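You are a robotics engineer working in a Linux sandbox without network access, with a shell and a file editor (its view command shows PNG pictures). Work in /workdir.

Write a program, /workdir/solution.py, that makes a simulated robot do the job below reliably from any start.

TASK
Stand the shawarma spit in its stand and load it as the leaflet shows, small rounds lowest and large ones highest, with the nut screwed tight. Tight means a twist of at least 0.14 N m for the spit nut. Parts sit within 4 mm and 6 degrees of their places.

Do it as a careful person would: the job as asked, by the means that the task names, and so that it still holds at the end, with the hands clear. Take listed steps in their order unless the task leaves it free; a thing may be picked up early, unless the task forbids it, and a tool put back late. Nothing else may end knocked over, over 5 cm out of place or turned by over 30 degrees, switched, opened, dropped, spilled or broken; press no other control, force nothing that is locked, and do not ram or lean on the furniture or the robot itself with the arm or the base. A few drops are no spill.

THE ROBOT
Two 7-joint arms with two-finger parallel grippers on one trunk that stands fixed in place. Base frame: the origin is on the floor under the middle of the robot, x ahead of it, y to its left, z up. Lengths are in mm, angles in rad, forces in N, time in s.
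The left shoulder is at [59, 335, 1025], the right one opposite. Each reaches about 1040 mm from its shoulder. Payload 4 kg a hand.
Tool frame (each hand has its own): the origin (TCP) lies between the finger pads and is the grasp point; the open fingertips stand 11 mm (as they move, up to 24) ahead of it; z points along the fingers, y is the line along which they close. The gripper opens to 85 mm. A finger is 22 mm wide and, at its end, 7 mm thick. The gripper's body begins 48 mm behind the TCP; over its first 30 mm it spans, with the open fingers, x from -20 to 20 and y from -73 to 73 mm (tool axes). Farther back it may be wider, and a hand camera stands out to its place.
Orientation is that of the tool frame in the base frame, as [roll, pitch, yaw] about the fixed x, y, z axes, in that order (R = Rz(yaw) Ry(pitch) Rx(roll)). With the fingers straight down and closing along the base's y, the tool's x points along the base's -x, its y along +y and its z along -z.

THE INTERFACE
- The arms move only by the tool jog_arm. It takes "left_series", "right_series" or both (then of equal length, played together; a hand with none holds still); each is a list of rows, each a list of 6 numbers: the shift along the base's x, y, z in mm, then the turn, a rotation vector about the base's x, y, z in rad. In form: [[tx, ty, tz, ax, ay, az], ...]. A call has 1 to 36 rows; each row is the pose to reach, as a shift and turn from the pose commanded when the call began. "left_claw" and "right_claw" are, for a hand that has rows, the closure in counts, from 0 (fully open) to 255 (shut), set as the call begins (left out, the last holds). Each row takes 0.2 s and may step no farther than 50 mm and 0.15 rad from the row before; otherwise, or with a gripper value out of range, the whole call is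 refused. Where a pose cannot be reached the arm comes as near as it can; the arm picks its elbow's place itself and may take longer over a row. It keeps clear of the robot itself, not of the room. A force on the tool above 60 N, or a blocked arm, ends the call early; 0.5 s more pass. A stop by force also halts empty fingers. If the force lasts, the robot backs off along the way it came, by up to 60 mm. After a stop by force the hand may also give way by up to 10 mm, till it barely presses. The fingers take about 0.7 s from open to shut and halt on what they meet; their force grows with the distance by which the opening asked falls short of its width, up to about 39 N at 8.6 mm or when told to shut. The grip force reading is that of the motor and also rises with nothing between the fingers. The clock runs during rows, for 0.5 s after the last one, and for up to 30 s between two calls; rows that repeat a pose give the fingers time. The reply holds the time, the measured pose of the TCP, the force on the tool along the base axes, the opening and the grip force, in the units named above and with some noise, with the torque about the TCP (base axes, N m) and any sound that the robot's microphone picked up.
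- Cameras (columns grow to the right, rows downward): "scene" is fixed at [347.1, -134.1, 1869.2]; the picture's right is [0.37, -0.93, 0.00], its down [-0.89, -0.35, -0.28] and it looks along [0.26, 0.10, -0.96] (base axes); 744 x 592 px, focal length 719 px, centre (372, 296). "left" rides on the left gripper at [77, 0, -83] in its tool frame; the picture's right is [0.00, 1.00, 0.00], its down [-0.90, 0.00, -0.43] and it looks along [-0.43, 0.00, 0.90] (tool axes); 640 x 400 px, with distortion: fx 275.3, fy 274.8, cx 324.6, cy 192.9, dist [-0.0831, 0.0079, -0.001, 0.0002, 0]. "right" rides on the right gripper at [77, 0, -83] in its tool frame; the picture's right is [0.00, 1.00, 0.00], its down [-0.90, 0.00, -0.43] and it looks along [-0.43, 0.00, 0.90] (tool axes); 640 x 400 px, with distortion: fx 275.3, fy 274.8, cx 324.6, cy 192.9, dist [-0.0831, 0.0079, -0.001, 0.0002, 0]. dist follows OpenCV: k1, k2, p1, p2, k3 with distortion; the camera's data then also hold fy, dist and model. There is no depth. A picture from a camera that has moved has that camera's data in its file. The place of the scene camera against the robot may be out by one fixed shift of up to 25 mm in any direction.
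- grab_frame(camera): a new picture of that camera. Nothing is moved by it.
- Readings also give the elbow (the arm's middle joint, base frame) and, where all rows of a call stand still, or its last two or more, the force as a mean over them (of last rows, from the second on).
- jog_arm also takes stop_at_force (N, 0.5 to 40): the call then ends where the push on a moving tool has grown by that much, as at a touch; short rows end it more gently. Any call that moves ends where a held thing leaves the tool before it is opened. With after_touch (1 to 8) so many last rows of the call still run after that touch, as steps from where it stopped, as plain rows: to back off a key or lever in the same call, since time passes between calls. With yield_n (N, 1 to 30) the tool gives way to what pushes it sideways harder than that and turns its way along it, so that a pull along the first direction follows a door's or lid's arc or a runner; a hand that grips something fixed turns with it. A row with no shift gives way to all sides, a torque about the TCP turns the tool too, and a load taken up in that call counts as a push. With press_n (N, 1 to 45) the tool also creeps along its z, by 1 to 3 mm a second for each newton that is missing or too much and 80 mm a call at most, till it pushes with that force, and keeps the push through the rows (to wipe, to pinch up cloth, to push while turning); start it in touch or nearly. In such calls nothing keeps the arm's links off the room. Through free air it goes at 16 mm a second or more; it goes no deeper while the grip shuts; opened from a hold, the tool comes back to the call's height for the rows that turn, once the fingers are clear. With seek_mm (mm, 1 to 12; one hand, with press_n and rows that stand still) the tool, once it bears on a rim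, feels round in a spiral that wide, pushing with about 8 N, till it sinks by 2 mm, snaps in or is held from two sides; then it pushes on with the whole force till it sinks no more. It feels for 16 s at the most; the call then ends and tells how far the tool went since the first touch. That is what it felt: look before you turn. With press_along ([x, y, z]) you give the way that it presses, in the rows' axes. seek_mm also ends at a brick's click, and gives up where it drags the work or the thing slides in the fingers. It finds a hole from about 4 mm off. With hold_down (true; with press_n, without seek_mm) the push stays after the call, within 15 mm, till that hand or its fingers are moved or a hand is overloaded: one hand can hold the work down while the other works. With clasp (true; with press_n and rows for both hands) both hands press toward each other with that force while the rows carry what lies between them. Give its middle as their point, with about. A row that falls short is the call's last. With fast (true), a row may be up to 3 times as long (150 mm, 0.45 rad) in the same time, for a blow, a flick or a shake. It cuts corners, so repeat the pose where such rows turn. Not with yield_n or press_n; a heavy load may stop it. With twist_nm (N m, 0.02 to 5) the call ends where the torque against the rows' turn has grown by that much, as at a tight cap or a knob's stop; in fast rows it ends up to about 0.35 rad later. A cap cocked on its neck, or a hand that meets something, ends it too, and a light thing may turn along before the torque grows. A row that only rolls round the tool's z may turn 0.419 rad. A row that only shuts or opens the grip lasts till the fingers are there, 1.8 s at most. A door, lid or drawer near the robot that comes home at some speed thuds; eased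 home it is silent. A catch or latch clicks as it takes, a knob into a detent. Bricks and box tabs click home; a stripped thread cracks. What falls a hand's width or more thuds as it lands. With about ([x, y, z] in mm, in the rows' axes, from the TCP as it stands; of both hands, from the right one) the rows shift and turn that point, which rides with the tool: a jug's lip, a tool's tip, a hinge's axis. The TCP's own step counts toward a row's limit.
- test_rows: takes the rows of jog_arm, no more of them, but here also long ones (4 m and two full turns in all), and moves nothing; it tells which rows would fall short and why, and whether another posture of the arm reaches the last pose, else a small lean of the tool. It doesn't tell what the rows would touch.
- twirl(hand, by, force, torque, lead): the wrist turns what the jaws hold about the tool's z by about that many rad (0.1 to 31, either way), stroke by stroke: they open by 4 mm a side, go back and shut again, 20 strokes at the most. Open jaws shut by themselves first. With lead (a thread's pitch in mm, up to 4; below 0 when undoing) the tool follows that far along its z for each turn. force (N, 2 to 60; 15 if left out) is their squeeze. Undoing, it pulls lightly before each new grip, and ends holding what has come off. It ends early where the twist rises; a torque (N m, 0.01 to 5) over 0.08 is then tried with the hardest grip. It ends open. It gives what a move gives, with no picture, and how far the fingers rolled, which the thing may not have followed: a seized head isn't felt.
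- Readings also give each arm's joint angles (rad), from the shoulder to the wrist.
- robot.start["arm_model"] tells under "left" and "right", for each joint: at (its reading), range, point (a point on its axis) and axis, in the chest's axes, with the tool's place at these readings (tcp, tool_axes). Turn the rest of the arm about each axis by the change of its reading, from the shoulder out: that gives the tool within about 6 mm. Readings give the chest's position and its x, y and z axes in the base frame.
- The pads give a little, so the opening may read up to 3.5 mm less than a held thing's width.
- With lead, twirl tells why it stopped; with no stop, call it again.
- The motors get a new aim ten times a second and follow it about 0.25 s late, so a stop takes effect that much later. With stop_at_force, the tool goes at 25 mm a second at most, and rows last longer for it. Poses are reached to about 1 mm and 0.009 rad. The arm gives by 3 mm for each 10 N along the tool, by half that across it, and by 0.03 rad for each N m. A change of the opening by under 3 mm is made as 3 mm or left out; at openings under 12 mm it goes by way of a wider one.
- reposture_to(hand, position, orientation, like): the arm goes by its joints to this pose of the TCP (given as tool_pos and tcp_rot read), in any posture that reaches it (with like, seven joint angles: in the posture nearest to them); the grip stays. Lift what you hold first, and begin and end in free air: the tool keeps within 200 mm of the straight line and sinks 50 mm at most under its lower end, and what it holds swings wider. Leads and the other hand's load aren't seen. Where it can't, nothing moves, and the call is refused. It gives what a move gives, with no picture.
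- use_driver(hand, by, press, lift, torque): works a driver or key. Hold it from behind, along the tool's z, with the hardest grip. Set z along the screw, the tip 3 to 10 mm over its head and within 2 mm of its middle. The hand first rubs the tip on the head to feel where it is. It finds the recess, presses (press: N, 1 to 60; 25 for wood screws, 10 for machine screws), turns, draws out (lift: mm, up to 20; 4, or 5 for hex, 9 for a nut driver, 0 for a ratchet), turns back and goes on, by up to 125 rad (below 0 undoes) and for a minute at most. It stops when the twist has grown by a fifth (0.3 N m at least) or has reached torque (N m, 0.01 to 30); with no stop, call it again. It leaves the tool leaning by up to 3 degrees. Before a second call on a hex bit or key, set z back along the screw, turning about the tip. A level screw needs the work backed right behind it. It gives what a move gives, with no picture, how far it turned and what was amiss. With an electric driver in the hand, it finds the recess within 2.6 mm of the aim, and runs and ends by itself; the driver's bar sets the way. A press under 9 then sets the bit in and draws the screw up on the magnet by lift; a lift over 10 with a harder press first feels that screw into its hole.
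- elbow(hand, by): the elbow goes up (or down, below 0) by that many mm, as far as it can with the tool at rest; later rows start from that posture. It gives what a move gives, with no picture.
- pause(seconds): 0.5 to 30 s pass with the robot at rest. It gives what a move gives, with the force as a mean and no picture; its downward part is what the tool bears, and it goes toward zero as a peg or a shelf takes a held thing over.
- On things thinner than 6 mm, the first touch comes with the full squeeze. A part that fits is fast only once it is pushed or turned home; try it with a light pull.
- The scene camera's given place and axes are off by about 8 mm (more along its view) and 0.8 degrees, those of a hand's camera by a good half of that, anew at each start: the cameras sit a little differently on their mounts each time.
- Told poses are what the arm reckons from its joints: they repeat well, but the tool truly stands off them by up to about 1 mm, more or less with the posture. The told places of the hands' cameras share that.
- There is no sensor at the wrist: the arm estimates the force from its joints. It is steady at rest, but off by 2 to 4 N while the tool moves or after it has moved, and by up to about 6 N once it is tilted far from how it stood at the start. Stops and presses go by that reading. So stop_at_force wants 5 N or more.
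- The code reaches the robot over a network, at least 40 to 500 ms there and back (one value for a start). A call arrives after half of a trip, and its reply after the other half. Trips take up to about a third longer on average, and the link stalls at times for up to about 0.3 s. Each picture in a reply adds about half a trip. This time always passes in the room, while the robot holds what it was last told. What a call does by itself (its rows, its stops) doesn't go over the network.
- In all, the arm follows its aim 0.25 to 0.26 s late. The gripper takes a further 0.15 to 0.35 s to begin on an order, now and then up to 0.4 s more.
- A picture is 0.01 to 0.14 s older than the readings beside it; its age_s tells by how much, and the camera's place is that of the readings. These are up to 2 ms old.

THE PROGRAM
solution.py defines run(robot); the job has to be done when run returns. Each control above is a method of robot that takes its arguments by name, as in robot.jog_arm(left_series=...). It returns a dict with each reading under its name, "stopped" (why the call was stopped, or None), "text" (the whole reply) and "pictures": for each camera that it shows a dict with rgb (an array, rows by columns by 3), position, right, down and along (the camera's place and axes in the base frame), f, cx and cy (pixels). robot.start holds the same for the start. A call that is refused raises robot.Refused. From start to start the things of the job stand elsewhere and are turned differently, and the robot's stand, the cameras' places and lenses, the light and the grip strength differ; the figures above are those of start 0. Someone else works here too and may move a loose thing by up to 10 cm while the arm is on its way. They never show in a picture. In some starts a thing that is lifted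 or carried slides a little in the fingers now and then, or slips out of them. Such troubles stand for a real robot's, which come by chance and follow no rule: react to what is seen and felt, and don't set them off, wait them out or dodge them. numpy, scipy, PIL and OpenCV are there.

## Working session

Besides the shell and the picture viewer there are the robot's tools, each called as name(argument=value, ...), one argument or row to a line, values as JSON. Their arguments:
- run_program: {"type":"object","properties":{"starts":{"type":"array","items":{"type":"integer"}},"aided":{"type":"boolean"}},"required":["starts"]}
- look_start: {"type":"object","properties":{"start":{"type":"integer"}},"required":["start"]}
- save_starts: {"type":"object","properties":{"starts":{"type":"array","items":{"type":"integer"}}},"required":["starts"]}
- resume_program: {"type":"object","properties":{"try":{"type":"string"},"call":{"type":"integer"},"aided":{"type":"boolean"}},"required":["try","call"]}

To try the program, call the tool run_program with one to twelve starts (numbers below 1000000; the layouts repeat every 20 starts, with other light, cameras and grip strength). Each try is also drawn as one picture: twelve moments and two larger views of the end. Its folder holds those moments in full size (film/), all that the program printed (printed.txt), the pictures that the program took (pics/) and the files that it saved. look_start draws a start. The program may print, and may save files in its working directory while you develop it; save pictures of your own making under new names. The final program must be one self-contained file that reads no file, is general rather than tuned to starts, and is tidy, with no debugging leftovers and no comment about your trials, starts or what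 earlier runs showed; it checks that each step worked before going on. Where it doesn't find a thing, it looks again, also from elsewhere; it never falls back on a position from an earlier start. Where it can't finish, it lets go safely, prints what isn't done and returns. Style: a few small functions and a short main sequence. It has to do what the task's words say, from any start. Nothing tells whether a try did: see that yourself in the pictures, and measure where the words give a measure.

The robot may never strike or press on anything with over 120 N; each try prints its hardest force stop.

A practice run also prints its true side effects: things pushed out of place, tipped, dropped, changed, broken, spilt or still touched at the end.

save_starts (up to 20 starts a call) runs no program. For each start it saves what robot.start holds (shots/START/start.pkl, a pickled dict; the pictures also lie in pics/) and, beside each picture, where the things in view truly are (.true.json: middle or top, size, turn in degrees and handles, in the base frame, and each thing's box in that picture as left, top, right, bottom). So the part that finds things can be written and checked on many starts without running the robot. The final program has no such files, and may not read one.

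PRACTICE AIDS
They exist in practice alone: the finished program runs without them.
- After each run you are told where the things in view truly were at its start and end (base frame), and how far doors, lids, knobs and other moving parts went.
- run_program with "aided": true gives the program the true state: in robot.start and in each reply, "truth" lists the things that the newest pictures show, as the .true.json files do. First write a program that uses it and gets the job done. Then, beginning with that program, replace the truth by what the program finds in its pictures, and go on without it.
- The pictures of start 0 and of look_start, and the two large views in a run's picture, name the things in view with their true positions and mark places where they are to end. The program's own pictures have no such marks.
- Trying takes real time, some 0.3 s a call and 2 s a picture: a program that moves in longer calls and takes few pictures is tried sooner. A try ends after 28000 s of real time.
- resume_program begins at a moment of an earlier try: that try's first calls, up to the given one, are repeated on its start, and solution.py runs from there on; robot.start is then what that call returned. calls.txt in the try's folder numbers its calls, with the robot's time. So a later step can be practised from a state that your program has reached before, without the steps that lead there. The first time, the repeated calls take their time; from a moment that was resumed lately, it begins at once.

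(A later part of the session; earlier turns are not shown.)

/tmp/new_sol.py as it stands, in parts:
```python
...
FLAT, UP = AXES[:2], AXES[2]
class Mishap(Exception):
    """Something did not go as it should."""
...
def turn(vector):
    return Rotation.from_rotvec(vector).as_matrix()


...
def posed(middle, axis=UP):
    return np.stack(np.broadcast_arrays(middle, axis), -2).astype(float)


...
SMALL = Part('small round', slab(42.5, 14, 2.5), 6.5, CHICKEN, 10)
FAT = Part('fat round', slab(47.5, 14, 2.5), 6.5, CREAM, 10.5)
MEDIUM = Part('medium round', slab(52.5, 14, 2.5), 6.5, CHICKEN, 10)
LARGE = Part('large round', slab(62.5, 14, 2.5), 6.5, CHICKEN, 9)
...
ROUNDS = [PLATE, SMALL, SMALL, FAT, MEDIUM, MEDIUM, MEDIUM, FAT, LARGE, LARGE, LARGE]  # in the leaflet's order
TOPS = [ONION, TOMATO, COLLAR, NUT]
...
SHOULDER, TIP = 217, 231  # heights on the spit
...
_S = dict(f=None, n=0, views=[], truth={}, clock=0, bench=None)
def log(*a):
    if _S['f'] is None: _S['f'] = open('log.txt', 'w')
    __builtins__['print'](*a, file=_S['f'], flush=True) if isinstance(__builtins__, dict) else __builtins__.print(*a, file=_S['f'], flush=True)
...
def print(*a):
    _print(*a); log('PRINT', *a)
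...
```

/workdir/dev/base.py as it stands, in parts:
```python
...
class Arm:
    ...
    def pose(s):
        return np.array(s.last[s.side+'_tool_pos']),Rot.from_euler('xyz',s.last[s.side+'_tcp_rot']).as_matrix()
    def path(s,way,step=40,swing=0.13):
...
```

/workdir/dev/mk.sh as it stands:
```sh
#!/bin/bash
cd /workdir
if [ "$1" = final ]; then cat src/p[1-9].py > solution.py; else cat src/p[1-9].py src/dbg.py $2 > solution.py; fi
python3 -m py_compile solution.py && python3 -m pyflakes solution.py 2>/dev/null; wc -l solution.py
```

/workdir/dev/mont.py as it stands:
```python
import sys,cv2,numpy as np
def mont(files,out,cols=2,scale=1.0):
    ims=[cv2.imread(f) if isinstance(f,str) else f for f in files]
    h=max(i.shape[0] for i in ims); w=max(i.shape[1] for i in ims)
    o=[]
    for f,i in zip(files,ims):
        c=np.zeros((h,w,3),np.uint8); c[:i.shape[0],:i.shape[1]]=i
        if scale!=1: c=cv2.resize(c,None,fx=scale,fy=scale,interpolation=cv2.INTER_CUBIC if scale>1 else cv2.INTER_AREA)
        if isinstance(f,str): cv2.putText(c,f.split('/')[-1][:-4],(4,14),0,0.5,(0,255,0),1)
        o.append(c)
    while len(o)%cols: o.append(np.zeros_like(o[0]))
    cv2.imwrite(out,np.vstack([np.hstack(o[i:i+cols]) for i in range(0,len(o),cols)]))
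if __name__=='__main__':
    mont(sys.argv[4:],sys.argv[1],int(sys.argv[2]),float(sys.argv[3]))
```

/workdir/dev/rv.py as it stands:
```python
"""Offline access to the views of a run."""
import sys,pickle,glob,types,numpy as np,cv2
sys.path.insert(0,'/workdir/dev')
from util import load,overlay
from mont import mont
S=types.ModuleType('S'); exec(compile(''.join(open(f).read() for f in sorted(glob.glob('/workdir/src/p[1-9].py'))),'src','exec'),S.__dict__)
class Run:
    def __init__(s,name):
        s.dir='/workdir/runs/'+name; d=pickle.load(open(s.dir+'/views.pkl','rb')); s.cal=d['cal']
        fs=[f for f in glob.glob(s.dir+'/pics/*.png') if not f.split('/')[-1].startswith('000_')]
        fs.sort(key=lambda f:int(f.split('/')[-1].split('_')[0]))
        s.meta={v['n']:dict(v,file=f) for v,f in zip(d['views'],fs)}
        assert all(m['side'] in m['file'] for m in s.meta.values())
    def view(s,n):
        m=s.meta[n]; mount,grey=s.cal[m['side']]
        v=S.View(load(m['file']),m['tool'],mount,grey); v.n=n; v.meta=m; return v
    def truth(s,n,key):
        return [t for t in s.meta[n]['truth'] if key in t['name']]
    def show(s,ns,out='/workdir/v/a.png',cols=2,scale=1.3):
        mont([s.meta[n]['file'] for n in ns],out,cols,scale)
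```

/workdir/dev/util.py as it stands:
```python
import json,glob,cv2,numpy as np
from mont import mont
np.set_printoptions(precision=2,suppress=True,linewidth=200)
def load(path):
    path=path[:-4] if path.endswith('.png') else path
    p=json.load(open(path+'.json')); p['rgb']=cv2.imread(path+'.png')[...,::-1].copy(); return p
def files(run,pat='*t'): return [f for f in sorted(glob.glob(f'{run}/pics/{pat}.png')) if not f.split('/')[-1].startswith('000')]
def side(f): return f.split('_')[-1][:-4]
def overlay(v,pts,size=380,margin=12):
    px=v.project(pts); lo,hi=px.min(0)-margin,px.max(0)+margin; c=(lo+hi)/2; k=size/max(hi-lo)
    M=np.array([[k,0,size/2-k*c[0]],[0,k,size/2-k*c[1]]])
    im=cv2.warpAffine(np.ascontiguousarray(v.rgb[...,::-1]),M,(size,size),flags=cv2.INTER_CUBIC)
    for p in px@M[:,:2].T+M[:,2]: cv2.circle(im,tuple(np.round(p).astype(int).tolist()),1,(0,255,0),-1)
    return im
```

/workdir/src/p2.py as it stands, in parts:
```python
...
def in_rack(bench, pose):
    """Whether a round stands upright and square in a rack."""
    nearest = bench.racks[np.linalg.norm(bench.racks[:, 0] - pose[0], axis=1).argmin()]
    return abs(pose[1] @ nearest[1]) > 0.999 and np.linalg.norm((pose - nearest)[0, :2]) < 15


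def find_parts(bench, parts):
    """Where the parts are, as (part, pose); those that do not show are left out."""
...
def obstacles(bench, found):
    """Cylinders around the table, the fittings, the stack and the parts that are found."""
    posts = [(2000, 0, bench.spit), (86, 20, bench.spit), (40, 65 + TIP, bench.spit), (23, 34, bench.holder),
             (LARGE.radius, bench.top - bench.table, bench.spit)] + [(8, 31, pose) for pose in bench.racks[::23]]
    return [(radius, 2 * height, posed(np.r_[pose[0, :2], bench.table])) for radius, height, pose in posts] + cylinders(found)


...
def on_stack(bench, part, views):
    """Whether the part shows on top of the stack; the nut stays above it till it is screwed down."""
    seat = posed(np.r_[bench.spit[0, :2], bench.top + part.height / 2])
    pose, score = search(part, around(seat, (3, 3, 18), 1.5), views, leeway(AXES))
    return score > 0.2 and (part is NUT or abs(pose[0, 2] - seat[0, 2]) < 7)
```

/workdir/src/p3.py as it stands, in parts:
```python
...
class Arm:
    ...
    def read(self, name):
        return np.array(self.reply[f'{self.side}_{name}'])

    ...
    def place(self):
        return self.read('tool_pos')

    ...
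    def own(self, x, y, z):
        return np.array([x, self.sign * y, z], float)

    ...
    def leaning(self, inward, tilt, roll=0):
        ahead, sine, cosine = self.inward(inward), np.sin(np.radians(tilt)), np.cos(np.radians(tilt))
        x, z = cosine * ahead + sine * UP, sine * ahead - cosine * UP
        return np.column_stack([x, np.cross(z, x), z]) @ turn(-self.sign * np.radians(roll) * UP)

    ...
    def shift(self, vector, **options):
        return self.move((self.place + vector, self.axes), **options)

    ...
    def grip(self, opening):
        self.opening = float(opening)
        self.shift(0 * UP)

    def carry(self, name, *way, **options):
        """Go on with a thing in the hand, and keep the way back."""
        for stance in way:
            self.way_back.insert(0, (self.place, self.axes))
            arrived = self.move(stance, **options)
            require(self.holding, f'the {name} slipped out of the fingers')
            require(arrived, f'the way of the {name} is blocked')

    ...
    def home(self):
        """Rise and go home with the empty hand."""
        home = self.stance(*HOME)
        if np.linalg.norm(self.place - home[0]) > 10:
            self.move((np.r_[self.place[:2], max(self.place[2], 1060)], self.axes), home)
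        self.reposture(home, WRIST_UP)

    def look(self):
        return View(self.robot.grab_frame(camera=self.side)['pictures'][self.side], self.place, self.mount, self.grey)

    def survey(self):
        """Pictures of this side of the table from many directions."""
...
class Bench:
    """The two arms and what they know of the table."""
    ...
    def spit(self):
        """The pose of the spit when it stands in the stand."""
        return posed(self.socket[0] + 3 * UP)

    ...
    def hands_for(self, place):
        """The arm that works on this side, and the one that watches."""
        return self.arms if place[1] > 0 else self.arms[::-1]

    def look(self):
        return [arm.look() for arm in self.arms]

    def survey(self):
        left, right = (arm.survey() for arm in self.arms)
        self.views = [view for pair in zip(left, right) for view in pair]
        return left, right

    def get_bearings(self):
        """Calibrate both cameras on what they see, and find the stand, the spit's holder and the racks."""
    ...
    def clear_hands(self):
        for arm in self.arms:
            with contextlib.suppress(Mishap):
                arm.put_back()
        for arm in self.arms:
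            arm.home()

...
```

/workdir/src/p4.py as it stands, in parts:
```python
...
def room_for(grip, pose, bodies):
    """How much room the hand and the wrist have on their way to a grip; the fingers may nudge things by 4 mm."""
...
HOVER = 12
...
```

```bash
cd /workdir && cat > dev/n14.py <<'EOF'

_bring0, _free0, _with0, _load0, _aside0 = bring, free_grips, with_fallen, load, set_aside
_D = dict(rng=None, done=collections.Counter())
def _tr(part, near):
    key = part.name.split()[-1] if part.name.split()[0] in ('top', 'spit') else part.name.split()[0]
    T = sorted([t for t in _S['truth'] if key in t['name']], key=lambda t: np.linalg.norm(np.array(t['centre']) - near))
    return (T[0]['centre'], T[0]['tilt']) if T else None
def bring(bench, arm, part, held):
    rng, k = _D['rng'], len(bench.loaded)
    _D['done'][k] += 1
    if _D['done'][k] > 1 or rng.uniform() > (0.85 if part in TOPS else 0.15):
        return _bring0(bench, arm, part, held)
    if part in TOPS:
        level = bench.spit[0] + (TIP + HOVER + part.height / 2) * UP
        a, axes = arm.place + 90 * UP, arm.leaning(55, 42)
        b = level + arm.own(-70, 130, 20) - axes @ held[0]
        f = rng.uniform(-0.3, 0.9)
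        arm.carry(part.name, (arm.place + 50 * UP, arm.axes), step=12)
        if f > 0:
            sw = Rotation.from_matrix(axes @ arm.axes.T).as_rotvec()
            arm.carry(part.name, (a, arm.axes), (a + f * (b - a), turn(np.radians(rng.uniform(-10, 10, 3))) @ turn(f * sw) @ arm.axes), step=35)
        h = arm.place[2] - 740
        arm.way_back = []
        arm.grip(2 * part.radius + 12); arm.shift(0 * UP); arm.shift(30 * UP)
        raise Mishap(f'DROP {k} {part.name} {h:.0f}')
    h = rng.uniform(60, 190)
    arm.carry(part.name, (arm.place + 50 * UP, arm.axes), step=12)
    arm.carry(part.name, (arm.place + (h - 50) * UP, arm.axes), step=35)
    off = np.array([rng.uniform(-25, 15), rng.uniform(-22, 22), 0]) * (h > 110) + [0, rng.uniform(-6, 6), 0]
    arm.carry(part.name, (arm.place + off, turn(np.radians([rng.uniform(-14, 14), 0, rng.uniform(-10, 10)])) @ arm.axes), step=35)
    arm.way_back = []
    arm.grip(part.height + 8); arm.shift(0 * UP); arm.shift(30 * UP)
    raise Mishap(f'DROP {k} {part.name} {h:.0f}')
def with_fallen(bench, parts, found):
    r = _with0(bench, parts, found)
    if r: log('FALLEN', r[0][0].name, r[0][1][0].round(1), r[0][1][1], 'true', _tr(r[0][0], r[0][1][0]), 'rack' if in_rack(bench, r[0][1]) else '')
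    return r
def free_grips(bench, arm, part, pose):
    G = _free0(bench, arm, part, pose)
    log('PICK', part.name, pose[0].round(1), pose[1], 'true', _tr(part, pose[0]), len(G))
    for g in G[:1]:
        room = room_for(g, pose, obstacles(bench, bench.found))
        log('GRIP', 'face' if g.held[1, 1] == 1 else 'pinch', g.axes[:, 2], g.axes[:, 0], f'room {room:.0f} of {len(G)}')
    return G
def set_aside(bench, arm, part, pose):
    log('ASIDE', part.name, pose[0].round(1))
    _aside0(bench, arm, part, pose)
    bench.look()
    log('ASIDE done', bench.aside[-1][1][0], 'true', _tr(part, bench.aside[-1][1][0]))
def load(bench, part):
    _load0(bench, part); log('LOADED', len(bench.loaded), part.name)
def _force(bench, kinds):
    for kind in kinds:
        c = [(p, at) for p, at in bench.found if p is kind and in_rack(bench, at)]
        if c:
            arm, other = bench.hands_for(c[0][1][0])
            other.home(); arm.home()
            set_aside(bench, arm, *c[0])
            arm.home()
def _run0(robot):
    bench, parts = Bench(robot), ROUNDS + TOPS
    rng = _D['rng'] = np.random.default_rng(int(robot.start['pictures']['left']['rgb'].sum()))
    try:
        bench.get_bearings()
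        bench.found = find_parts(bench, parts)
        persist(bench, parts, stand_spit)
        try: _force(bench, [[SMALL, FAT, MEDIUM, LARGE][i] for i in rng.choice(4, 2, replace=False)])
        except Mishap as m: print('forced aside:', m); bench.clear_hands()
        while parts:
            try:
                persist(bench, parts, load, parts[0], done=lambda: on_stack(bench, parts[0], bench.views))
                bench.loaded.append(parts.pop(0))
            except Mishap as m:
                print('SKIP', parts.pop(0).name); bench.tried = []
    except (Mishap, robot.Refused) as mishap:
        print(mishap, '- not done:', len(parts))
    bench.clear_hands()
_persist0 = persist
def persist(bench, parts, step, *arguments, done=lambda: False):
    seen = 0
    for _ in range(6):
        try:
            return step(bench, *arguments)
        except Mishap as mishap:
            print(mishap)
            seen += 'not to be seen' in str(mishap) or 'no room' in str(mishap)
        bench.clear_hands()
        bench.survey()
        if done():
            return
        bench.found = find_parts(bench, parts)
        if parts and (parts[0] in ROUNDS or parts[0] not in dict(bench.found)):
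            bench.found = with_fallen(bench, parts, bench.found)
        if seen >= 2: break
    raise Mishap('giving up')
EOF
dev/mk.sh dev dev/n14.py; cat dev/g1.py | head -30
```

```text
1292 solution.py
# planner on the logged fallen cases
import sys,re,time,glob; sys.path.insert(0,'dev')
from rv import *
np.set_printoptions(precision=0,suppress=True,linewidth=200)
class Rob: start={}
P={p.name:p for p in S.ROUNDS+S.TOPS}
vec=lambda t:np.array(t.split(),float)
racks=np.concatenate([S.posed(np.c_[np.tile(np.linspace(730,790,11),(130,1)).T.ravel(),np.tile(np.linspace(a,b,130),11),np.full(1430,746)],[0,1,0]) for a,b in ((120,360),(-406,-120))])
for d in sorted(glob.glob('runs/'+sys.argv[1])):
    F=[];n=0;last=None;seen=[];L=open(d+'/log.txt').read().split('\n')
    for i,l in enumerate(L):
        m=re.match(r'\s+found (.*?) \[(.*?)\] \[(.*?)\]',l)
        if m:
            if last!=i-1: F=[]
            F.append((P[m[1]],S.posed(vec(m[2]),vec(m[3])))); last=i
        if l.startswith('LOADED'): n=int(l.split()[1])+1
        m=re.match(r'FALLEN (.*?) \[(.*?)\] \[(.*?)\] true',l)
        if m and not l.rstrip().endswith('rack'):
            part,pose=P[m[1]],S.posed(vec(m[2]),S.unit(vec(m[3])))
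            if np.linalg.norm(pose[0,:2]-[690,0])<45 or any(np.linalg.norm(pose[0]-s)<9 for s in seen): continue
            seen.append(pose[0])
            b=S.Bench(Rob()); b.table=740; b.socket=S.posed([690,0,774]); b.holder=S.posed([625,170,744]); b.racks=racks; b.loaded=S.ROUNDS[:n]
            b.found=[f for f in F if np.linalg.norm(f[1][0]-pose[0])>32]
            arm=b.hands_for(pose[0])[0]; t=time.time(); G=S.free_grips(b,arm,part,pose)
            res=next(x for x in L[i:]+['PRINT end'] if x.startswith(('PRINT','LOADED')))
            og=next((x for x in L[i:i+3] if x.startswith('GRIP')),'GRIP none').split()[1]
            g=G[0] if G else None
            print(d[5:].replace('_start','/'),part.name[:5],pose[0],f'{np.degrees(np.arccos(abs(pose[1,2]))):.0f}',og,'OK' if res.startswith('LOADED') else '--',len(G),
              f"{'face' if g.held[1,1]==1 else 'pinch%.0f'%np.degrees(np.arccos(abs(g.held[1,2])))} {g.axes[:,2]*10} room {S.room_for(g,pose,S.obstacles(b,b.found)):.0f}" if g else '')
```

```bash
cd /workdir && cat > dev/g4.py <<'EOF'
# offline: nominal tops get grips with heading about 30?
import sys,re,time,glob; sys.path.insert(0,'dev')
from rv import *
np.set_printoptions(precision=0,suppress=True,linewidth=200)
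class Rob: start={}
P={p.name:p for p in S.ROUNDS+S.TOPS}
vec=lambda t:np.array(t.split(),float)
racks=np.concatenate([S.posed(np.c_[np.tile(np.linspace(730,790,11),(130,1)).T.ravel(),np.tile(np.linspace(a,b,130),11),np.full(1430,746)],[0,1,0]) for a,b in ((120,360),(-406,-120))])
seen=set()
for d in sorted(glob.glob('runs/0[23]*_start*')):
    st=int(d.split('start')[1])%20
    if st in seen: continue
    try: L=open(d+'/log.txt').read().split('\n')
    except: continue
    F=[]
    for l in L:
        m=re.match(r'\s+found (.*?) \[(.*?)\] \[(.*?)\]',l)
        if m:
            if P[m[1]] in S.TOPS and P[m[1]] not in dict(F): F.append((P[m[1]],S.posed(vec(m[2]),vec(m[3]))))
    if len(F)<4: continue
    seen.add(st); out=[]
    for k,(part,pose) in enumerate(F):
        b=S.Bench(Rob()); b.table=740; b.socket=S.posed([690,0,774]); b.holder=S.posed([625,170,744]); b.racks=racks; b.loaded=S.ROUNDS+S.TOPS[:k]
        b.found=F[k+1:]
        arm=b.hands_for(pose[0])[0]; G=S.free_grips(b,arm,part,pose)
        g=G[0] if G else None
        out.append(f"{part.name[:5]} {pose[0,:2]} {S.in_rack(b,pose)} n{len(G)} "+(f"h{np.degrees(np.arctan2(-arm.sign*g.axes[1,2],g.axes[0,2])):.0f} r{S.room_for(g,pose,S.obstacles(b,b.found)):.0f}" if g else ''))
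    print(st,' | '.join(out))
EOF
python3 dev/g4.py
```

```text
0 onion [573. -98.] False n12 h30 r8 | tomat [ 617. -236.] False n12 h30 r11 | top c [ 499. -260.] False n8 h45 r5 | spit  [649. 282.] False n12 h30 r4
1 onion [ 647. -208.] False n12 h30 r10 | tomat [ 535. -126.] False n12 h30 r13 | top c [ 566. -214.] False n12 h30 r7 | spit  [549. 191.] False n12 h30 r6
10 onion [ 578. -140.] False n12 h30 r10 | tomat [ 626. -268.] False n12 h30 r13 | top c [ 641. -353.] False n12 h30 r7 | spit  [538. 272.] False n12 h30 r6
4 onion [ 543. -149.] False n12 h30 r9 | tomat [ 647. -270.] False n12 h30 r12 | top c [ 640. -369.] False n12 h30 r6 | spit  [637. 278.] False n12 h30 r5
5 onion [518. -53.] False n12 h30 r9 | tomat [ 545. -208.] False n12 h30 r12 | top c [ 647. -277.] False n12 h30 r5 | spit  [502. 225.] False n9 h45 r4
6 onion [ 581. -131.] False n12 h30 r10 | tomat [ 548. -243.] False n12 h30 r12 | top c [ 606. -339.] False n12 h30 r6 | spit  [495. 222.] False n9 h45 r5
7 onion [583. -81.] False n12 h30 r9 | tomat [ 582. -256.] False n12 h30 r12 | top c [ 512. -321.] False n9 h30 r6 | spit  [535. 181.] False n12 h30 r5
8 onion [ 630. -171.] False n12 h30 r8 | tomat [ 531. -168.] False n12 h30 r11 | top c [ 558. -323.] False n12 h30 r5 | spit  [510. 256.] False n9 h45 r4
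11 onion [508. -50.] False n12 h30 r9 | tomat [ 540. -136.] False n12 h30 r12 | top c [ 559. -275.] False n12 h30 r6 | spit  [535. 288.] False n11 h30 r5
12 onion [ 625. -141.] False n12 h30 r10 | tomat [ 513. -128.] False n12 h30 r13 | top c [ 539. -359.] False n11 h30 r7 | spit  [487. 249.] False n8 h45 r6
13 onion [567. -37.] False n12 h30 r8 | tomat [ 546. -147.] False n12 h30 r10 | top c [ 637. -241.] False n12 h30 r4 | spit  [505. 242.] False n9 h45 r5
14 onion [565. -53.] False n12 h30 r8 | tomat [ 501. -218.] False n9 h45 r11 | top c [ 640. -208.] False n12 h30 r5 | spit  [549. 229.] False n12 h30 r4
15 onion [ 613. -159.] False n12 h30 r8 | tomat [ 486. -117.] False n11 h15 r11 | top c [ 527. -244.] False n11 h30 r5 | spit  [509. 263.] False n9 h45 r4
16 onion [ 639. -184.] False n12 h30 r8 | tomat [ 538. -261.] False n12 h30 r10 | top c [ 570. -356.] False n12 h30 r4 | spit  [544. 184.] False n12 h30 r5
17 onion [503. -32.] False n12 h30 r9 | tomat [ 619. -240.] False n12 h30 r11 | top c [ 513. -247.] False n10 h30 r5 | spit  [497. 254.] False n8 h45 r4
18 onion [592. -66.] False n9 h30 r10 | tomat [ 542. -249.] False n12 h30 r13 | top c [ 614. -340.] False n12 h30 r6 | spit  [619. 278.] False n12 h30 r5
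2 onion [ 519. -134.] False n12 h30 r10 | tomat [ 616. -238.] False n12 h30 r13 | top c [ 516. -333.] False n9 h30 r6 | spit  [555. 191.] False n12 h30 r5
9 onion [ 583. -100.] False n12 h30 r9 | tomat [ 640. -242.] False n12 h30 r12 | top c [ 630. -353.] False n12 h30 r6 | spit  [554. 189.] False n12 h30 r5
19 onion [ 600. -173.] False n12 h30 r9 | tomat [ 518. -255.] False n10 h30 r11 | top c [ 603. -338.] False n12 h30 r5 | spit  [525. 201.] False n12 h30 r4
```

run_program(
  starts=[12,15,17,14,0],
  aided=true,
)

```text
start 12: the program ran to its end; ended at 2096 s after 1021 calls; force stops 0; side effects: none; picture: runs/039_start12/film.png
truly, at the start (base frame, mm): shawarma spit middle [625.0, 170.0, 877.0], turned -90.0 degrees; foot plate middle [760.0, -194.0, 787.0], turned 90.0 degrees; small chicken round middle [760.0, 286.0, 789.0], turned 90.0 degrees; small chicken round middle [760.0, -286.0, 789.0], turned 90.0 degrees; fat round middle [760.0, 194.0, 794.0], turned 90.0 degrees; medium chicken round middle [760.0, 240.0, 799.0], turned 180.0 degrees; medium chicken round middle [760.0, -148.0, 799.0], turned 180.0 degrees; medium chicken round middle [760.0, -378.0, 799.0], turned 180.0 degrees; fat round middle [760.0, -332.0, 794.0], turned 90.0 degrees; large chicken round middle [760.0, 332.0, 809.0], turned 90.0 degrees; large chicken round middle [760.0, 148.0, 809.0], turned 90.0 degrees; large chicken round middle [760.0, -240.0, 809.0], turned 90.0 degrees; onion half middle [625.0, -141.0, 750.0], turned -63.0 degrees; cored tomato middle [513.0, -129.0, 757.0], turned -101.0 degrees; top collar middle [538.0, -360.0, 746.0], turned -128.0 degrees; spit nut middle [488.0, 250.0, 747.0], turned -94.0 degrees
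truly, at the end (base frame, mm): shawarma spit middle [690.0, 0.0, 877.0], turned -90.0 degrees; small chicken round middle [689.0, 0.0, 807.0], turned -98.0 degrees; small chicken round middle [689.0, -1.0, 793.0], turned -46.0 degrees; fat round middle [689.0, 1.0, 821.0], turned -89.0 degrees; medium chicken round middle [689.0, 0.0, 835.0], turned -96.0 degrees; medium chicken round middle [689.0, 0.0, 849.0], turned -42.0 degrees; medium chicken round middle [689.0, 0.0, 863.0], turned -39.0 degrees; large chicken round middle [689.0, -1.0, 904.0], turned 30.0 degrees; large chicken round middle [689.0, 0.0, 918.0], turned -73.0 degrees; large chicken round middle [689.0, 0.0, 890.0], turned 11.0 degrees; onion half middle [690.0, 1.0, 935.0], turned 9.0 degrees; cored tomato middle [690.0, 1.0, 962.0], turned 147.0 degrees; top collar middle [608.0, -473.0, 746.0], turned -118.0 degrees; spit nut middle [690.0, 0.0, 1007.0], turned -104.0 degrees
the fat round is not to be seen
the fat round slipped out of the fingers
the fat round slipped out of the fingers
DROP 7 fat round 100
DROP 9 large round 130
DROP 10 large round 85
DROP 11 onion half 181
DROP 12 tomato 255
DROP 13 top collar 104
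there is no room to grip the top collar
there is no room to grip the top collar
SKIP top collar

start 15: the program ran to its end; ended at 2623 s after 1167 calls; force stops 0; side effects: spit nut on the floor; spit medium was dropped, not set down; spit tomato was dropped, not set down; spit medium was dropped, not set down; spit nut was dropped, not set down; picture: runs/039_start15/film.png
truly, at the start (base frame, mm): shawarma spit middle [625.0, 170.0, 877.0], turned -90.0 degrees; foot plate middle [760.0, -194.0, 787.0], turned 90.0 degrees; small chicken round middle [760.0, 286.0, 789.0], turned 90.0 degrees; small chicken round middle [760.0, -286.0, 789.0], turned 90.0 degrees; fat round middle [760.0, 194.0, 794.0], turned 90.0 degrees; medium chicken round middle [760.0, 240.0, 799.0], turned 180.0 degrees; medium chicken round middle [760.0, -148.0, 799.0], turned 180.0 degrees; medium chicken round middle [760.0, -378.0, 799.0], turned 180.0 degrees; fat round middle [760.0, -332.0, 794.0], turned 90.0 degrees; large chicken round middle [760.0, 332.0, 809.0], turned 90.0 degrees; large chicken round middle [760.0, 148.0, 809.0], turned 90.0 degrees; large chicken round middle [760.0, -240.0, 809.0], turned 90.0 degrees; onion half middle [613.0, -159.0, 750.0], turned -53.0 degrees; cored tomato middle [487.0, -117.0, 757.0], turned -90.0 degrees; top collar middle [527.0, -244.0, 746.0], turned -88.0 degrees; spit nut middle [508.0, 262.0, 747.0], turned -79.0 degrees
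truly, at the end (base frame, mm): shawarma spit middle [690.0, 0.0, 877.0], turned -90.0 degrees; foot plate middle [764.0, -197.0, 787.0], turned 168.0 degrees; small chicken round middle [690.0, 1.0, 787.0], turned -95.0 degrees; medium chicken round middle [688.0, 1.0, 829.0], turned 50.0 degrees; medium chicken round middle [688.0, 1.0, 857.0], turned -100.0 degrees; medium chicken round middle [689.0, -1.0, 843.0], turned -36.0 degrees; fat round middle [688.0, 1.0, 815.0], turned 2.0 degrees; large chicken round middle [689.0, 0.0, 899.0], turned -95.0 degrees; large chicken round middle [689.0, 1.0, 913.0], turned -93.0 degrees; large chicken round middle [689.0, -1.0, 885.0], turned -38.0 degrees; onion half middle [690.0, -1.0, 930.0], turned 5.0 degrees; cored tomato middle [691.0, 1.0, 957.0], turned -137.0 degrees; top collar middle [690.0, 0.0, 980.0], turned 90.0 degrees
DROP 0 foot plate 100
the fingers missed the foot plate
the fingers missed the foot plate
the fingers missed the foot plate
the fingers missed the foot plate
the foot plate is not to be seen
SKIP foot plate
DROP 3 medium round 137
the medium round slipped out of the fingers
DROP 5 medium round 120
DROP 10 onion half 233
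DROP 11 tomato 176
DROP 12 top collar 105
DROP 13 spit nut 153
the spit nut is not to be seen
the spit nut is not to be seen
SKIP spit nut

start 17: the program ran to its end; ended at 1715 s after 827 calls; force stops 0; side effects: none; picture: runs/039_start17/film.png
truly, at the start (base frame, mm): shawarma spit middle [625.0, 170.0, 877.0], turned -90.0 degrees; foot plate middle [760.0, -194.0, 787.0], turned 90.0 degrees; small chicken round middle [760.0, 286.0, 789.0], turned 90.0 degrees; small chicken round middle [760.0, -286.0, 789.0], turned 90.0 degrees; fat round middle [760.0, 194.0, 794.0], turned 90.0 degrees; medium chicken round middle [760.0, 240.0, 799.0], turned -180.0 degrees; medium chicken round middle [760.0, -148.0, 799.0], turned -180.0 degrees; medium chicken round middle [760.0, -378.0, 799.0], turned -180.0 degrees; fat round middle [760.0, -332.0, 794.0], turned 90.0 degrees; large chicken round middle [760.0, 332.0, 809.0], turned 90.0 degrees; large chicken round middle [760.0, 148.0, 809.0], turned 90.0 degrees; large chicken round middle [760.0, -240.0, 809.0], turned 90.0 degrees; onion half middle [503.0, -32.0, 750.0], turned -62.0 degrees; cored tomato middle [620.0, -240.0, 757.0], turned -93.0 degrees; top collar middle [513.0, -246.0, 746.0], turned -105.0 degrees; spit nut middle [498.0, 254.0, 747.0], turned -55.0 degrees
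truly, at the end (base frame, mm): shawarma spit middle [690.0, 0.0, 877.0], turned -91.0 degrees; small chicken round middle [689.0, 1.0, 793.0], turned -88.0 degrees; small chicken round middle [689.0, 1.0, 807.0], turned -5.0 degrees; medium chicken round middle [689.0, 0.0, 835.0], turned -138.0 degrees; medium chicken round middle [688.0, 0.0, 863.0], turned -39.0 degrees; medium chicken round middle [688.0, 0.0, 849.0], turned -39.0 degrees; fat round middle [688.0, 1.0, 821.0], turned 8.0 degrees; large chicken round middle [688.0, 0.0, 905.0], turned -91.0 degrees; large chicken round middle [690.0, 0.0, 919.0], turned -92.0 degrees; large chicken round middle [689.0, 0.0, 891.0], turned -39.0 degrees; onion half middle [691.0, 0.0, 936.0], turned -56.0 degrees; cored tomato middle [689.0, 0.0, 963.0], turned -95.0 degrees; top collar middle [690.0, 0.0, 986.0], turned -109.0 degrees; spit nut middle [630.0, 404.0, 754.0], turned 112.0 degrees
DROP 2 small round 81
DROP 11 onion half 105
DROP 12 tomato 204
DROP 13 top collar 105
DROP 14 spit nut 106
there is no room to grip the spit nut
the spit nut is not to be seen
SKIP spit nut

start 14: the program ran to its end; ended at 2854 s after 1336 calls; force stops 0; side effects: none; picture: runs/039_start14/film.png
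truly, at the start (base frame, mm): shawarma spit middle [625.0, 170.0, 877.0], turned -90.0 degrees; foot plate middle [760.0, -194.0, 787.0], turned 90.0 degrees; small chicken round middle [760.0, 286.0, 789.0], turned 90.0 degrees; small chicken round middle [760.0, -286.0, 789.0], turned 90.0 degrees; fat round middle [760.0, 194.0, 794.0], turned 90.0 degrees; medium chicken round middle [760.0, 240.0, 799.0], turned -180.0 degrees; medium chicken round middle [760.0, -148.0, 799.0], turned -180.0 degrees; medium chicken round middle [760.0, -378.0, 799.0], turned -180.0 degrees; fat round middle [760.0, -332.0, 794.0], turned 90.0 degrees; large chicken round middle [760.0, 332.0, 809.0], turned 90.0 degrees; large chicken round middle [760.0, 148.0, 809.0], turned 90.0 degrees; large chicken round middle [760.0, -240.0, 809.0], turned 90.0 degrees; onion half middle [566.0, -52.0, 750.0], turned -90.0 degrees; cored tomato middle [503.0, -218.0, 757.0], turned -105.0 degrees; top collar middle [641.0, -207.0, 746.0], turned -83.0 degrees; spit nut middle [549.0, 228.0, 747.0], turned -54.0 degrees
truly, at the end (base frame, mm): shawarma spit middle [690.0, 0.0, 877.0], turned -90.0 degrees; small chicken round middle [689.0, 0.0, 793.0], turned 169.0 degrees; small chicken round middle [689.0, -1.0, 807.0], turned -44.0 degrees; medium chicken round middle [688.0, 0.0, 835.0], turned -96.0 degrees; medium chicken round middle [688.0, 0.0, 863.0], turned -11.0 degrees; medium chicken round middle [689.0, 0.0, 849.0], turned -167.0 degrees; fat round middle [689.0, 0.0, 821.0], turned 84.0 degrees; large chicken round middle [689.0, 1.0, 919.0], turned -88.0 degrees; large chicken round middle [689.0, -1.0, 891.0], turned -138.0 degrees; large chicken round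 middle [689.0, -1.0, 905.0], turned -42.0 degrees; onion half middle [689.0, 1.0, 936.0], turned -65.0 degrees; cored tomato middle [691.0, 1.0, 963.0], turned -35.0 degrees; top collar middle [690.0, 0.0, 986.0], turned -34.0 degrees; spit nut middle [690.0, -1.0, 1001.0], turned 36.0 degrees
the foot plate slipped out of the fingers
the fingers missed the foot plate
the fingers missed the foot plate
the fingers missed the foot plate
the fingers missed the foot plate
the small round slipped out of the fingers
the fingers missed the small round
DROP 1 small round 137
the fat round slipped out of the fingers
another round stood in the way to the fat round
DROP 5 medium round 133
the large round slipped out of the fingers
the large round slipped out of the fingers
DROP 12 tomato 108
DROP 13 top collar 105
DROP 14 spit nut 217

start 0: the program ran to its end; ended at 1609 s after 715 calls; force stops 0; side effects: none; picture: runs/039_start0/film.png
truly, at the start (base frame, mm): shawarma spit middle [625.0, 170.0, 877.0], turned -90.0 degrees; foot plate middle [760.0, -194.0, 787.0], turned 90.0 degrees; small chicken round middle [760.0, 286.0, 789.0], turned 90.0 degrees; small chicken round middle [760.0, -286.0, 789.0], turned 90.0 degrees; fat round middle [760.0, 194.0, 794.0], turned 90.0 degrees; medium chicken round middle [760.0, 240.0, 799.0], turned 180.0 degrees; medium chicken round middle [760.0, -148.0, 799.0], turned 180.0 degrees; medium chicken round middle [760.0, -378.0, 799.0], turned 180.0 degrees; fat round middle [760.0, -332.0, 794.0], turned 90.0 degrees; large chicken round middle [760.0, 332.0, 809.0], turned 90.0 degrees; large chicken round middle [760.0, 148.0, 809.0], turned 90.0 degrees; large chicken round middle [760.0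, -240.0, 809.0], turned 90.0 degrees; onion half middle [574.0, -99.0, 750.0], turned -108.0 degrees; cored tomato middle [618.0, -237.0, 757.0], turned -105.0 degrees; top collar middle [501.0, -261.0, 746.0], turned -92.0 degrees; spit nut middle [649.0, 280.0, 747.0], turned -127.0 degrees
truly, at the end (base frame, mm): shawarma spit middle [690.0, 0.0, 877.0], turned -90.0 degrees; small chicken round middle [689.0, 0.0, 793.0], turned -101.0 degrees; small chicken round middle [689.0, -1.0, 807.0], turned -39.0 degrees; medium chicken round middle [688.0, 1.0, 863.0], turned -83.0 degrees; medium chicken round middle [690.0, 1.0, 849.0], turned -36.0 degrees; medium chicken round middle [690.0, 1.0, 835.0], turned -36.0 degrees; fat round middle [689.0, 1.0, 821.0], turned -40.0 degrees; large chicken round middle [689.0, 1.0, 905.0], turned -93.0 degrees; large chicken round middle [689.0, 1.0, 919.0], turned -89.0 degrees; large chicken round middle [689.0, 0.0, 891.0], turned 12.0 degrees; onion half middle [690.0, -1.0, 936.0], turned -36.0 degrees; cored tomato middle [690.0, 0.0, 963.0], turned -81.0 degrees; top collar middle [690.0, 0.0, 986.0], turned -45.0 degrees; spit nut middle [690.0, 0.0, 1007.0], turned -150.0 degrees
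the medium round is not to be seen
DROP 6 medium round 183
the large round slipped out of the fingers
DROP 13 top collar 167
```

```bash
cd /workdir && cp dev/final_036.py solution.py && for s in 12 15 17 14 0; do echo == $s; grep -E '^(PRINT|ASIDE|FALLEN|PICK|GRIP|REFUSED)' runs/039_start$s/log.txt | grep -v '^GRIP' | cut -c1-170; done
```

```text
== 12
ASIDE large round [ 759.3 -238.8  808.1]
ASIDE done [ 600.   -480.    746.63] true ([584.0, -487.0, 747.0], 0)
ASIDE fat round [ 759.3 -331.5  793.1]
ASIDE done [ 600.   -480.    746.63] true ([603.0, -478.0, 761.0], 0)
PRINT the fat round is not to be seen
FALLEN fat round [ 603.4 -476.   762.6] [0.   0.07 1.  ] true ([603.0, -478.0, 761.0], 0) 
PICK fat round [ 603.4 -476.   762.6] [0.   0.07 1.  ] true ([603.0, -478.0, 761.0], 0) 63
PRINT the fat round slipped out of the fingers
FALLEN fat round [614.2  27.3 767.9] [0.02 0.04 1.  ] true ([615.0, 25.0, 767.0], 180) 
PICK fat round [614.2  27.3 767.9] [0.02 0.04 1.  ] true ([615.0, 25.0, 767.0], 180) 48
PRINT the fat round slipped out of the fingers
FALLEN fat round [575.   44.4 759.2] [ 0.22 -0.15 -0.97] true ([576.0, 43.0, 758.0], 166) 
PICK fat round [575.   44.4 759.2] [ 0.22 -0.15 -0.97] true ([576.0, 43.0, 758.0], 166) 66
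PRINT DROP 7 fat round 100
FALLEN fat round [ 506.7 -334.5  756.5] [-0.1   0.11  0.99] true ([506.0, -335.0, 754.0], 170) 
PICK fat round [ 506.7 -334.5  756.5] [-0.1   0.11  0.99] true ([506.0, -335.0, 754.0], 170) 46
PICK large round [ 600.  -480.   746.6] [0. 0. 1.] true ([584.0, -487.0, 747.0], 0) 71
PRINT DROP 9 large round 130
FALLEN large round [688.9 217.8 768.5] [ 0.25 -0.04 -0.97] true ([690.0, 216.0, 767.0], 166) 
PICK large round [688.9 217.8 768.5] [ 0.25 -0.04 -0.97] true ([690.0, 216.0, 767.0], 166) 68
PRINT DROP 10 large round 85
FALLEN large round [757.6 144.2 811.8] [-0.   -1.   -0.09] true ([760.0, 143.0, 809.0], 96) 
PICK large round [757.6 144.2 811.8] [-0.   -1.   -0.09] true ([760.0, 143.0, 809.0], 96) 5
PICK onion half [ 624.4 -140.7  749.6] [0. 0. 1.] true ([625.0, -141.0, 750.0], 0) 12
PRINT DROP 11 onion half 181
REFUSED reposture_to it found no way there; nothing moved
PICK onion half [ 623.  -155.7  749.6] [0. 0. 1.] true ([624.0, -156.0, 750.0], 0) 12
PICK tomato [ 512.1 -128.5  756.6] [0. 0. 1.] true ([513.0, -129.0, 757.0], 0) 12
PRINT DROP 12 tomato 255
PICK tomato [ 675.6 -250.8  756.6] [0. 0. 1.] true ([676.0, -252.0, 757.0], 180) 12
PICK top collar [ 542.1 -363.9  745.6] [0. 0. 1.] true ([542.0, -364.0, 746.0], 0) 12
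PRINT DROP 13 top collar 104
PICK top collar [ 608.6 -472.9  745.6] [0. 0. 1.] true ([608.0, -473.0, 746.0], 0) 0
PRINT there is no room to grip the top collar
REFUSED reposture_to it found no way there; nothing moved
PICK top collar [ 608.7 -472.8  745.6] [0. 0. 1.] true ([608.0, -473.0, 746.0], 0) 0
PRINT there is no room to grip the top collar
PRINT SKIP top collar
PICK spit nut [486.6 249.8 747.1] [0. 0. 1.] true ([488.0, 250.0, 747.0], 0) 8
== 15
ASIDE fat round [ 759.  -332.9  792.8]
ASIDE done [ 540.   -480.    746.31] true ([535.0, -480.0, 747.0], 0)
ASIDE medium round [760.5 239.9 797.8]
ASIDE done [540.   480.   746.31] true ([525.0, 492.0, 747.0], 0)
PRINT DROP 0 foot plate 100
FALLEN foot plate [ 539.6 -466.4  771.4] [0.16 0.54 0.83] true ([764.0, -173.0, 801.0], 56) 
PICK foot plate [ 539.6 -466.4  771.4] [0.16 0.54 0.83] true ([764.0, -173.0, 801.0], 56) 73
PRINT the fingers missed the foot plate
FALLEN foot plate [ 540.1 -468.   768.8] [0.2  0.45 0.87] true ([764.0, -173.0, 801.0], 56) 
PICK foot plate [ 540.1 -468.   768.8] [0.2  0.45 0.87] true ([764.0, -173.0, 801.0], 56) 72
PRINT the fingers missed the foot plate
FALLEN foot plate [ 539.7 -467.8  769.4] [0.17 0.44 0.88] true ([764.0, -173.0, 801.0], 56) 
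PICK foot plate [ 539.7 -467.8  769.4] [0.17 0.44 0.88] true ([764.0, -173.0, 801.0], 56) 71
PRINT the fingers missed the foot plate
FALLEN foot plate [ 540.7 -469.1  767.4] [-0.24 -0.41 -0.88] true ([764.0, -173.0, 801.0], 56) 
PICK foot plate [ 540.7 -469.1  767.4] [-0.24 -0.41 -0.88] true ([764.0, -173.0, 801.0], 56) 73
PRINT the fingers missed the foot plate
FALLEN fat round [ 540.  -480.   746.3] [0. 0. 1.] true ([535.0, -480.0, 747.0], 0) 
PRINT the foot plate is not to be seen
FALLEN fat round [ 540.  -480.   746.3] [0. 0. 1.] true ([535.0, -480.0, 747.0], 0) 
PRINT SKIP foot plate
PICK fat round [ 540.  -480.   746.3] [0. 0. 1.] true ([535.0, -480.0, 747.0], 0) 68
PICK medium round [540.  480.  746.3] [0. 0. 1.] true ([525.0, 492.0, 747.0], 0) 69
PRINT DROP 3 medium round 137
FALLEN medium round [692.8 -93.4 766.5] [-0.04 -0.09  1.  ] true ([693.0, -93.0, 767.0], 176) 
PICK medium round [692.8 -93.4 766.5] [-0.04 -0.09  1.  ] true ([693.0, -93.0, 767.0], 176) 20
PRINT the medium round slipped out of the fingers
FALLEN medium round [ 666.5 -125.   761.1] [ 0.23  0.22 -0.95] true ([666.0, -125.0, 761.0], 163) 
PICK medium round [ 666.5 -125.   761.1] [ 0.23  0.22 -0.95] true ([666.0, -125.0, 761.0], 163) 33
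PRINT DROP 5 medium round 120
FALLEN medium round [ 755.2 -119.   769.9] [-0.01  0.41  0.91] true ([756.0, -117.0, 768.0], 26) 
PICK medium round [ 755.2 -119.   769.9] [-0.01  0.41  0.91] true ([756.0, -117.0, 768.0], 26) 24
PICK onion half [ 598.3 -167.5  749.3] [0. 0. 1.] true ([598.0, -168.0, 750.0], 0) 12
PRINT DROP 10 onion half 233
PICK onion half [ 598.6 -157.8  749.3] [0. 0. 1.] true ([599.0, -158.0, 750.0], 0) 12
PICK tomato [ 486.3 -117.3  756.3] [0. 0. 1.] true ([487.0, -117.0, 757.0], 0) 11
PRINT DROP 11 tomato 176
PICK tomato [ 590.9 -149.5  756.3] [0. 0. 1.] true ([591.0, -150.0, 757.0], 180) 12
PICK top collar [ 527.3 -243.8  745.3] [0. 0. 1.] true ([527.0, -244.0, 746.0], 0) 11
PRINT DROP 12 top collar 105
PICK top collar [ 525.3 -257.3  745.3] [0. 0. 1.] true ([527.0, -244.0, 826.0], 0) 10
PICK spit nut [509.1 262.8 746.8] [0. 0. 1.] true ([508.0, 262.0, 747.0], 0) 9
PRINT DROP 13 spit nut 153
PRINT the spit nut is not to be seen
PRINT the spit nut is not to be seen
PRINT SKIP spit nut
== 17
ASIDE medium round [758.9 239.9 798.9]
ASIDE done [540.   480.   747.35] true ([528.0, 490.0, 747.0], 0)
ASIDE fat round [ 760.4 -332.2  793.9]
ASIDE done [ 540.   -480.    747.35] true ([538.0, -479.0, 747.0], 0)
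PRINT DROP 2 small round 81
FALLEN small round [ 754.8 -306.   780.2] [ 0.08 -0.01 -1.  ] true ([757.0, -307.0, 777.0], 0) 
PICK small round [ 754.8 -306.   780.2] [ 0.08 -0.01 -1.  ] true ([757.0, -307.0, 777.0], 0) 21
PICK fat round [ 540.  -480.   747.4] [0. 0. 1.] true ([538.0, -479.0, 747.0], 0) 68
PICK medium round [540.  480.  747.4] [0. 0. 1.] true ([528.0, 490.0, 747.0], 0) 69
PICK onion half [503.3 -31.9 750.4] [0. 0. 1.] true ([503.0, -32.0, 750.0], 0) 12
PRINT DROP 11 onion half 105
PICK onion half [501.3 -28.7 750.4] [0. 0. 1.] true ([501.0, -29.0, 750.0], 0) 12
PICK tomato [ 619.2 -239.   757.4] [0. 0. 1.] true ([620.0, -240.0, 757.0], 0) 12
PRINT DROP 12 tomato 204
PICK tomato [ 549.4 -170.8  757.4] [0. 0. 1.] true ([550.0, -171.0, 757.0], 180) 12
PICK top collar [ 513.1 -246.   746.4] [0. 0. 1.] true ([513.0, -246.0, 746.0], 0) 10
PRINT DROP 13 top collar 105
PICK top collar [ 514.6 -257.9  746.4] [0. 0. 1.] true ([515.0, -258.0, 746.0], 0) 10
PICK spit nut [497.7 253.6 747.9] [0. 0. 1.] true ([498.0, 254.0, 747.0], 0) 9
PRINT DROP 14 spit nut 106
FALLEN spit nut [626.9 398.7 765.7] [0.92 0.07 0.37] true ([630.0, 404.0, 754.0], 90) 
PICK spit nut [626.9 398.7 765.7] [0.92 0.07 0.37] true ([630.0, 404.0, 754.0], 90) 0
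PRINT there is no room to grip the spit nut
FALLEN spit nut [624.7 402.2 754.9] [-0.07  0.6   0.8 ] true ([630.0, 404.0, 754.0], 90) 
PICK spit nut [624.7 402.2 754.9] [-0.07  0.6   0.8 ] true ([630.0, 404.0, 754.0], 90) 11
PRINT the spit nut is not to be seen
FALLEN spit nut [625.4 402.2 753. ] [0.1  0.28 0.95] true ([630.0, 404.0, 754.0], 90) 
PRINT SKIP spit nut
== 14
ASIDE fat round [ 758.4 -332.9  793.3]
ASIDE done [ 540.   -480.    746.78] true ([525.0, -483.0, 747.0], 0)
ASIDE small round [759.2 286.1 788.3]
ASIDE done [540.   480.   746.78] true ([533.0, 487.0, 747.0], 0)
PRINT the foot plate slipped out of the fingers
REFUSED reposture_to it found no way there; nothing moved
FALLEN foot plate [ 528.3 -469.4  771.6] [0.15 0.53 0.84] true ([774.0, -194.0, 788.0], 90) 
PICK foot plate [ 528.3 -469.4  771.6] [0.15 0.53 0.84] true ([774.0, -194.0, 788.0], 90) 71
PRINT the fingers missed the foot plate
FALLEN foot plate [ 528.6 -469.   772.7] [0.19 0.55 0.82] true ([774.0, -194.0, 788.0], 90) 
PICK foot plate [ 528.6 -469.   772.7] [0.19 0.55 0.82] true ([774.0, -194.0, 788.0], 90) 71
PRINT the fingers missed the foot plate
FALLEN foot plate [ 525.9 -468.9  772.8] [0.03 0.54 0.84] true ([774.0, -194.0, 788.0], 90) 
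PICK foot plate [ 525.9 -468.9  772.8] [0.03 0.54 0.84] true ([774.0, -194.0, 788.0], 90) 68
PRINT the fingers missed the foot plate
FALLEN foot plate [ 528.4 -469.6  771.7] [-0.19 -0.53 -0.83] true ([774.0, -194.0, 788.0], 90) 
PICK foot plate [ 528.4 -469.6  771.7] [-0.19 -0.53 -0.83] true ([774.0, -194.0, 788.0], 90) 71
PRINT the fingers missed the foot plate
FALLEN fat round [ 540.  -480.   746.8] [0. 0. 1.] true ([525.0, -483.0, 747.0], 0) 
PICK small round [540.  480.  746.8] [0. 0. 1.] true ([533.0, 487.0, 747.0], 0) 68
PRINT the small round slipped out of the fingers
FALLEN small round [537.4 367.2 784.3] [ 0.21 -0.98  0.01] true ([538.0, 367.0, 784.0], 90) 
PICK small round [537.4 367.2 784.3] [ 0.21 -0.98  0.01] true ([538.0, 367.0, 784.0], 90) 20
PRINT the fingers missed the small round
FALLEN small round [544.2 398.4 744.4] [-0.04  0.08 -1.  ] true ([546.0, 397.0, 747.0], 0) 
PICK small round [544.2 398.4 744.4] [-0.04  0.08 -1.  ] true ([546.0, 397.0, 747.0], 0) 67
PRINT DROP 1 small round 137
REFUSED reposture_to it found no way there; nothing moved
FALLEN small round [ 532.6 -151.3  745.8] [-0.03  0.04 -1.  ] true ([534.0, -151.0, 747.0], 0) 
PICK small round [ 532.6 -151.3  745.8] [-0.03  0.04 -1.  ] true ([534.0, -151.0, 747.0], 0) 43
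PICK fat round [ 540.  -480.   746.8] [0. 0. 1.] true ([525.0, -483.0, 747.0], 0) 68
PRINT the fat round slipped out of the fingers
FALLEN fat round [833.2  57.6 745.2] [-0.05  0.04  1.  ] true ([834.0, 59.0, 747.0], 0) 
PICK fat round [833.2  57.6 745.2] [-0.05  0.04  1.  ] true ([834.0, 59.0, 747.0], 0) 0
ASIDE large round [759.5 147.4 808.3]
ASIDE done [540.   480.   746.78] true ([523.0, 494.0, 752.0], 4)
PRINT another round stood in the way to the fat round
FALLEN fat round [833.   58.3 746.3] [ 0.03 -0.04 -1.  ] true ([834.0, 59.0, 747.0], 0) 
PICK fat round [833.   58.3 746.3] [ 0.03 -0.04 -1.  ] true ([834.0, 59.0, 747.0], 0) 13
PRINT DROP 5 medium round 133
FALLEN medium round [ 731.9 -479.2  748.8] [ 0.01 -0.05 -1.  ] true ([734.0, -479.0, 747.0], 180) 
PICK medium round [ 731.9 -479.2  748.8] [ 0.01 -0.05 -1.  ] true ([734.0, -479.0, 747.0], 180) 56
PICK large round [540.  480.  746.8] [0. 0. 1.] true ([523.0, 494.0, 747.0], 0) 69
PRINT the large round slipped out of the fingers
REFUSED reposture_to it found no way there; nothing moved
FALLEN large round [ 763.2 -248.7  808.3] [0. 1. 0.] true ([764.0, -245.0, 809.0], 95) rack
PRINT the large round slipped out of the fingers
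FALLEN large round [743.7 331.5 810.3] [ 0.02 -1.    0.  ] true ([744.0, 332.0, 810.0], 90) rack
PICK onion half [565.2 -52.8 749.8] [0. 0. 1.] true ([566.0, -52.0, 750.0], 0) 12
PICK tomato [ 508.4 -219.7  756.8] [0. 0. 1.] true ([510.0, -220.0, 757.0], 0) 9
PRINT DROP 12 tomato 108
PICK tomato [ 501.5 -217.8  756.8] [0. 0. 1.] true ([503.0, -217.0, 757.0], 0) 9
PICK top collar [ 640.  -207.4  745.8] [0. 0. 1.] true ([641.0, -207.0, 746.0], 0) 12
PRINT DROP 13 top collar 105
PICK top collar [ 638.9 -204.6  745.8] [0. 0. 1.] true ([640.0, -204.0, 746.0], 0) 12
PICK spit nut [548.7 228.2 747.3] [0. 0. 1.] true ([549.0, 228.0, 747.0], 0) 12
PRINT DROP 14 spit nut 217
PICK spit nut [479.7 209.2 747.3] [0. 0. 1.] true ([480.0, 209.0, 747.0], 180) 9
== 0
ASIDE medium round [759.5 241.1 797.7]
ASIDE done [540.   480.   746.17] true ([530.0, 489.0, 747.0], 0)
ASIDE large round [ 758.7 -239.7  807.7]
ASIDE done [ 540.   -480.    746.17] true ([528.0, -483.0, 747.0], 0)
PRINT the medium round is not to be seen
FALLEN medium round [528.7 491.6 745.3] [-0.    0.04 -1.  ] true ([530.0, 489.0, 747.0], 0) 
PICK medium round [528.7 491.6 745.3] [-0.    0.04 -1.  ] true ([530.0, 489.0, 747.0], 0) 64
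PRINT DROP 6 medium round 183
FALLEN medium round [ 571.6 -147.1  746.1] [-0.   -0.05  1.  ] true ([573.0, -148.0, 747.0], 0) 
PICK medium round [ 571.6 -147.1  746.1] [-0.   -0.05  1.  ] true ([573.0, -148.0, 747.0], 0) 60
PICK large round [ 540.  -480.   746.2] [0. 0. 1.] true ([528.0, -483.0, 747.0], 0) 69
PRINT the large round slipped out of the fingers
FALLEN large round [773.4 144.5 813.4] [-0.    1.    0.08] true ([775.0, 143.0, 810.0], 96) 
PICK large round [773.4 144.5 813.4] [-0.    1.    0.08] true ([775.0, 143.0, 810.0], 96) 5
PICK onion half [460.7 -36.4 749.2] [0. 0. 1.] true ([461.0, -38.0, 750.0], 0) 12
PICK tomato [ 619.6 -239.   756.2] [0. 0. 1.] true ([620.0, -240.0, 757.0], 0) 12
PICK top collar [ 499.7 -260.4  745.2] [0. 0. 1.] true ([501.0, -261.0, 746.0], 0) 8
PRINT DROP 13 top collar 167
PICK top collar [ 487.9 -173.6  745.2] [0. 0. 1.] true ([489.0, -174.0, 746.0], 0) 10
PICK spit nut [648.7 281.7 746.7] [0. 0. 1.] true ([649.0, 280.0, 747.0], 0) 12
```

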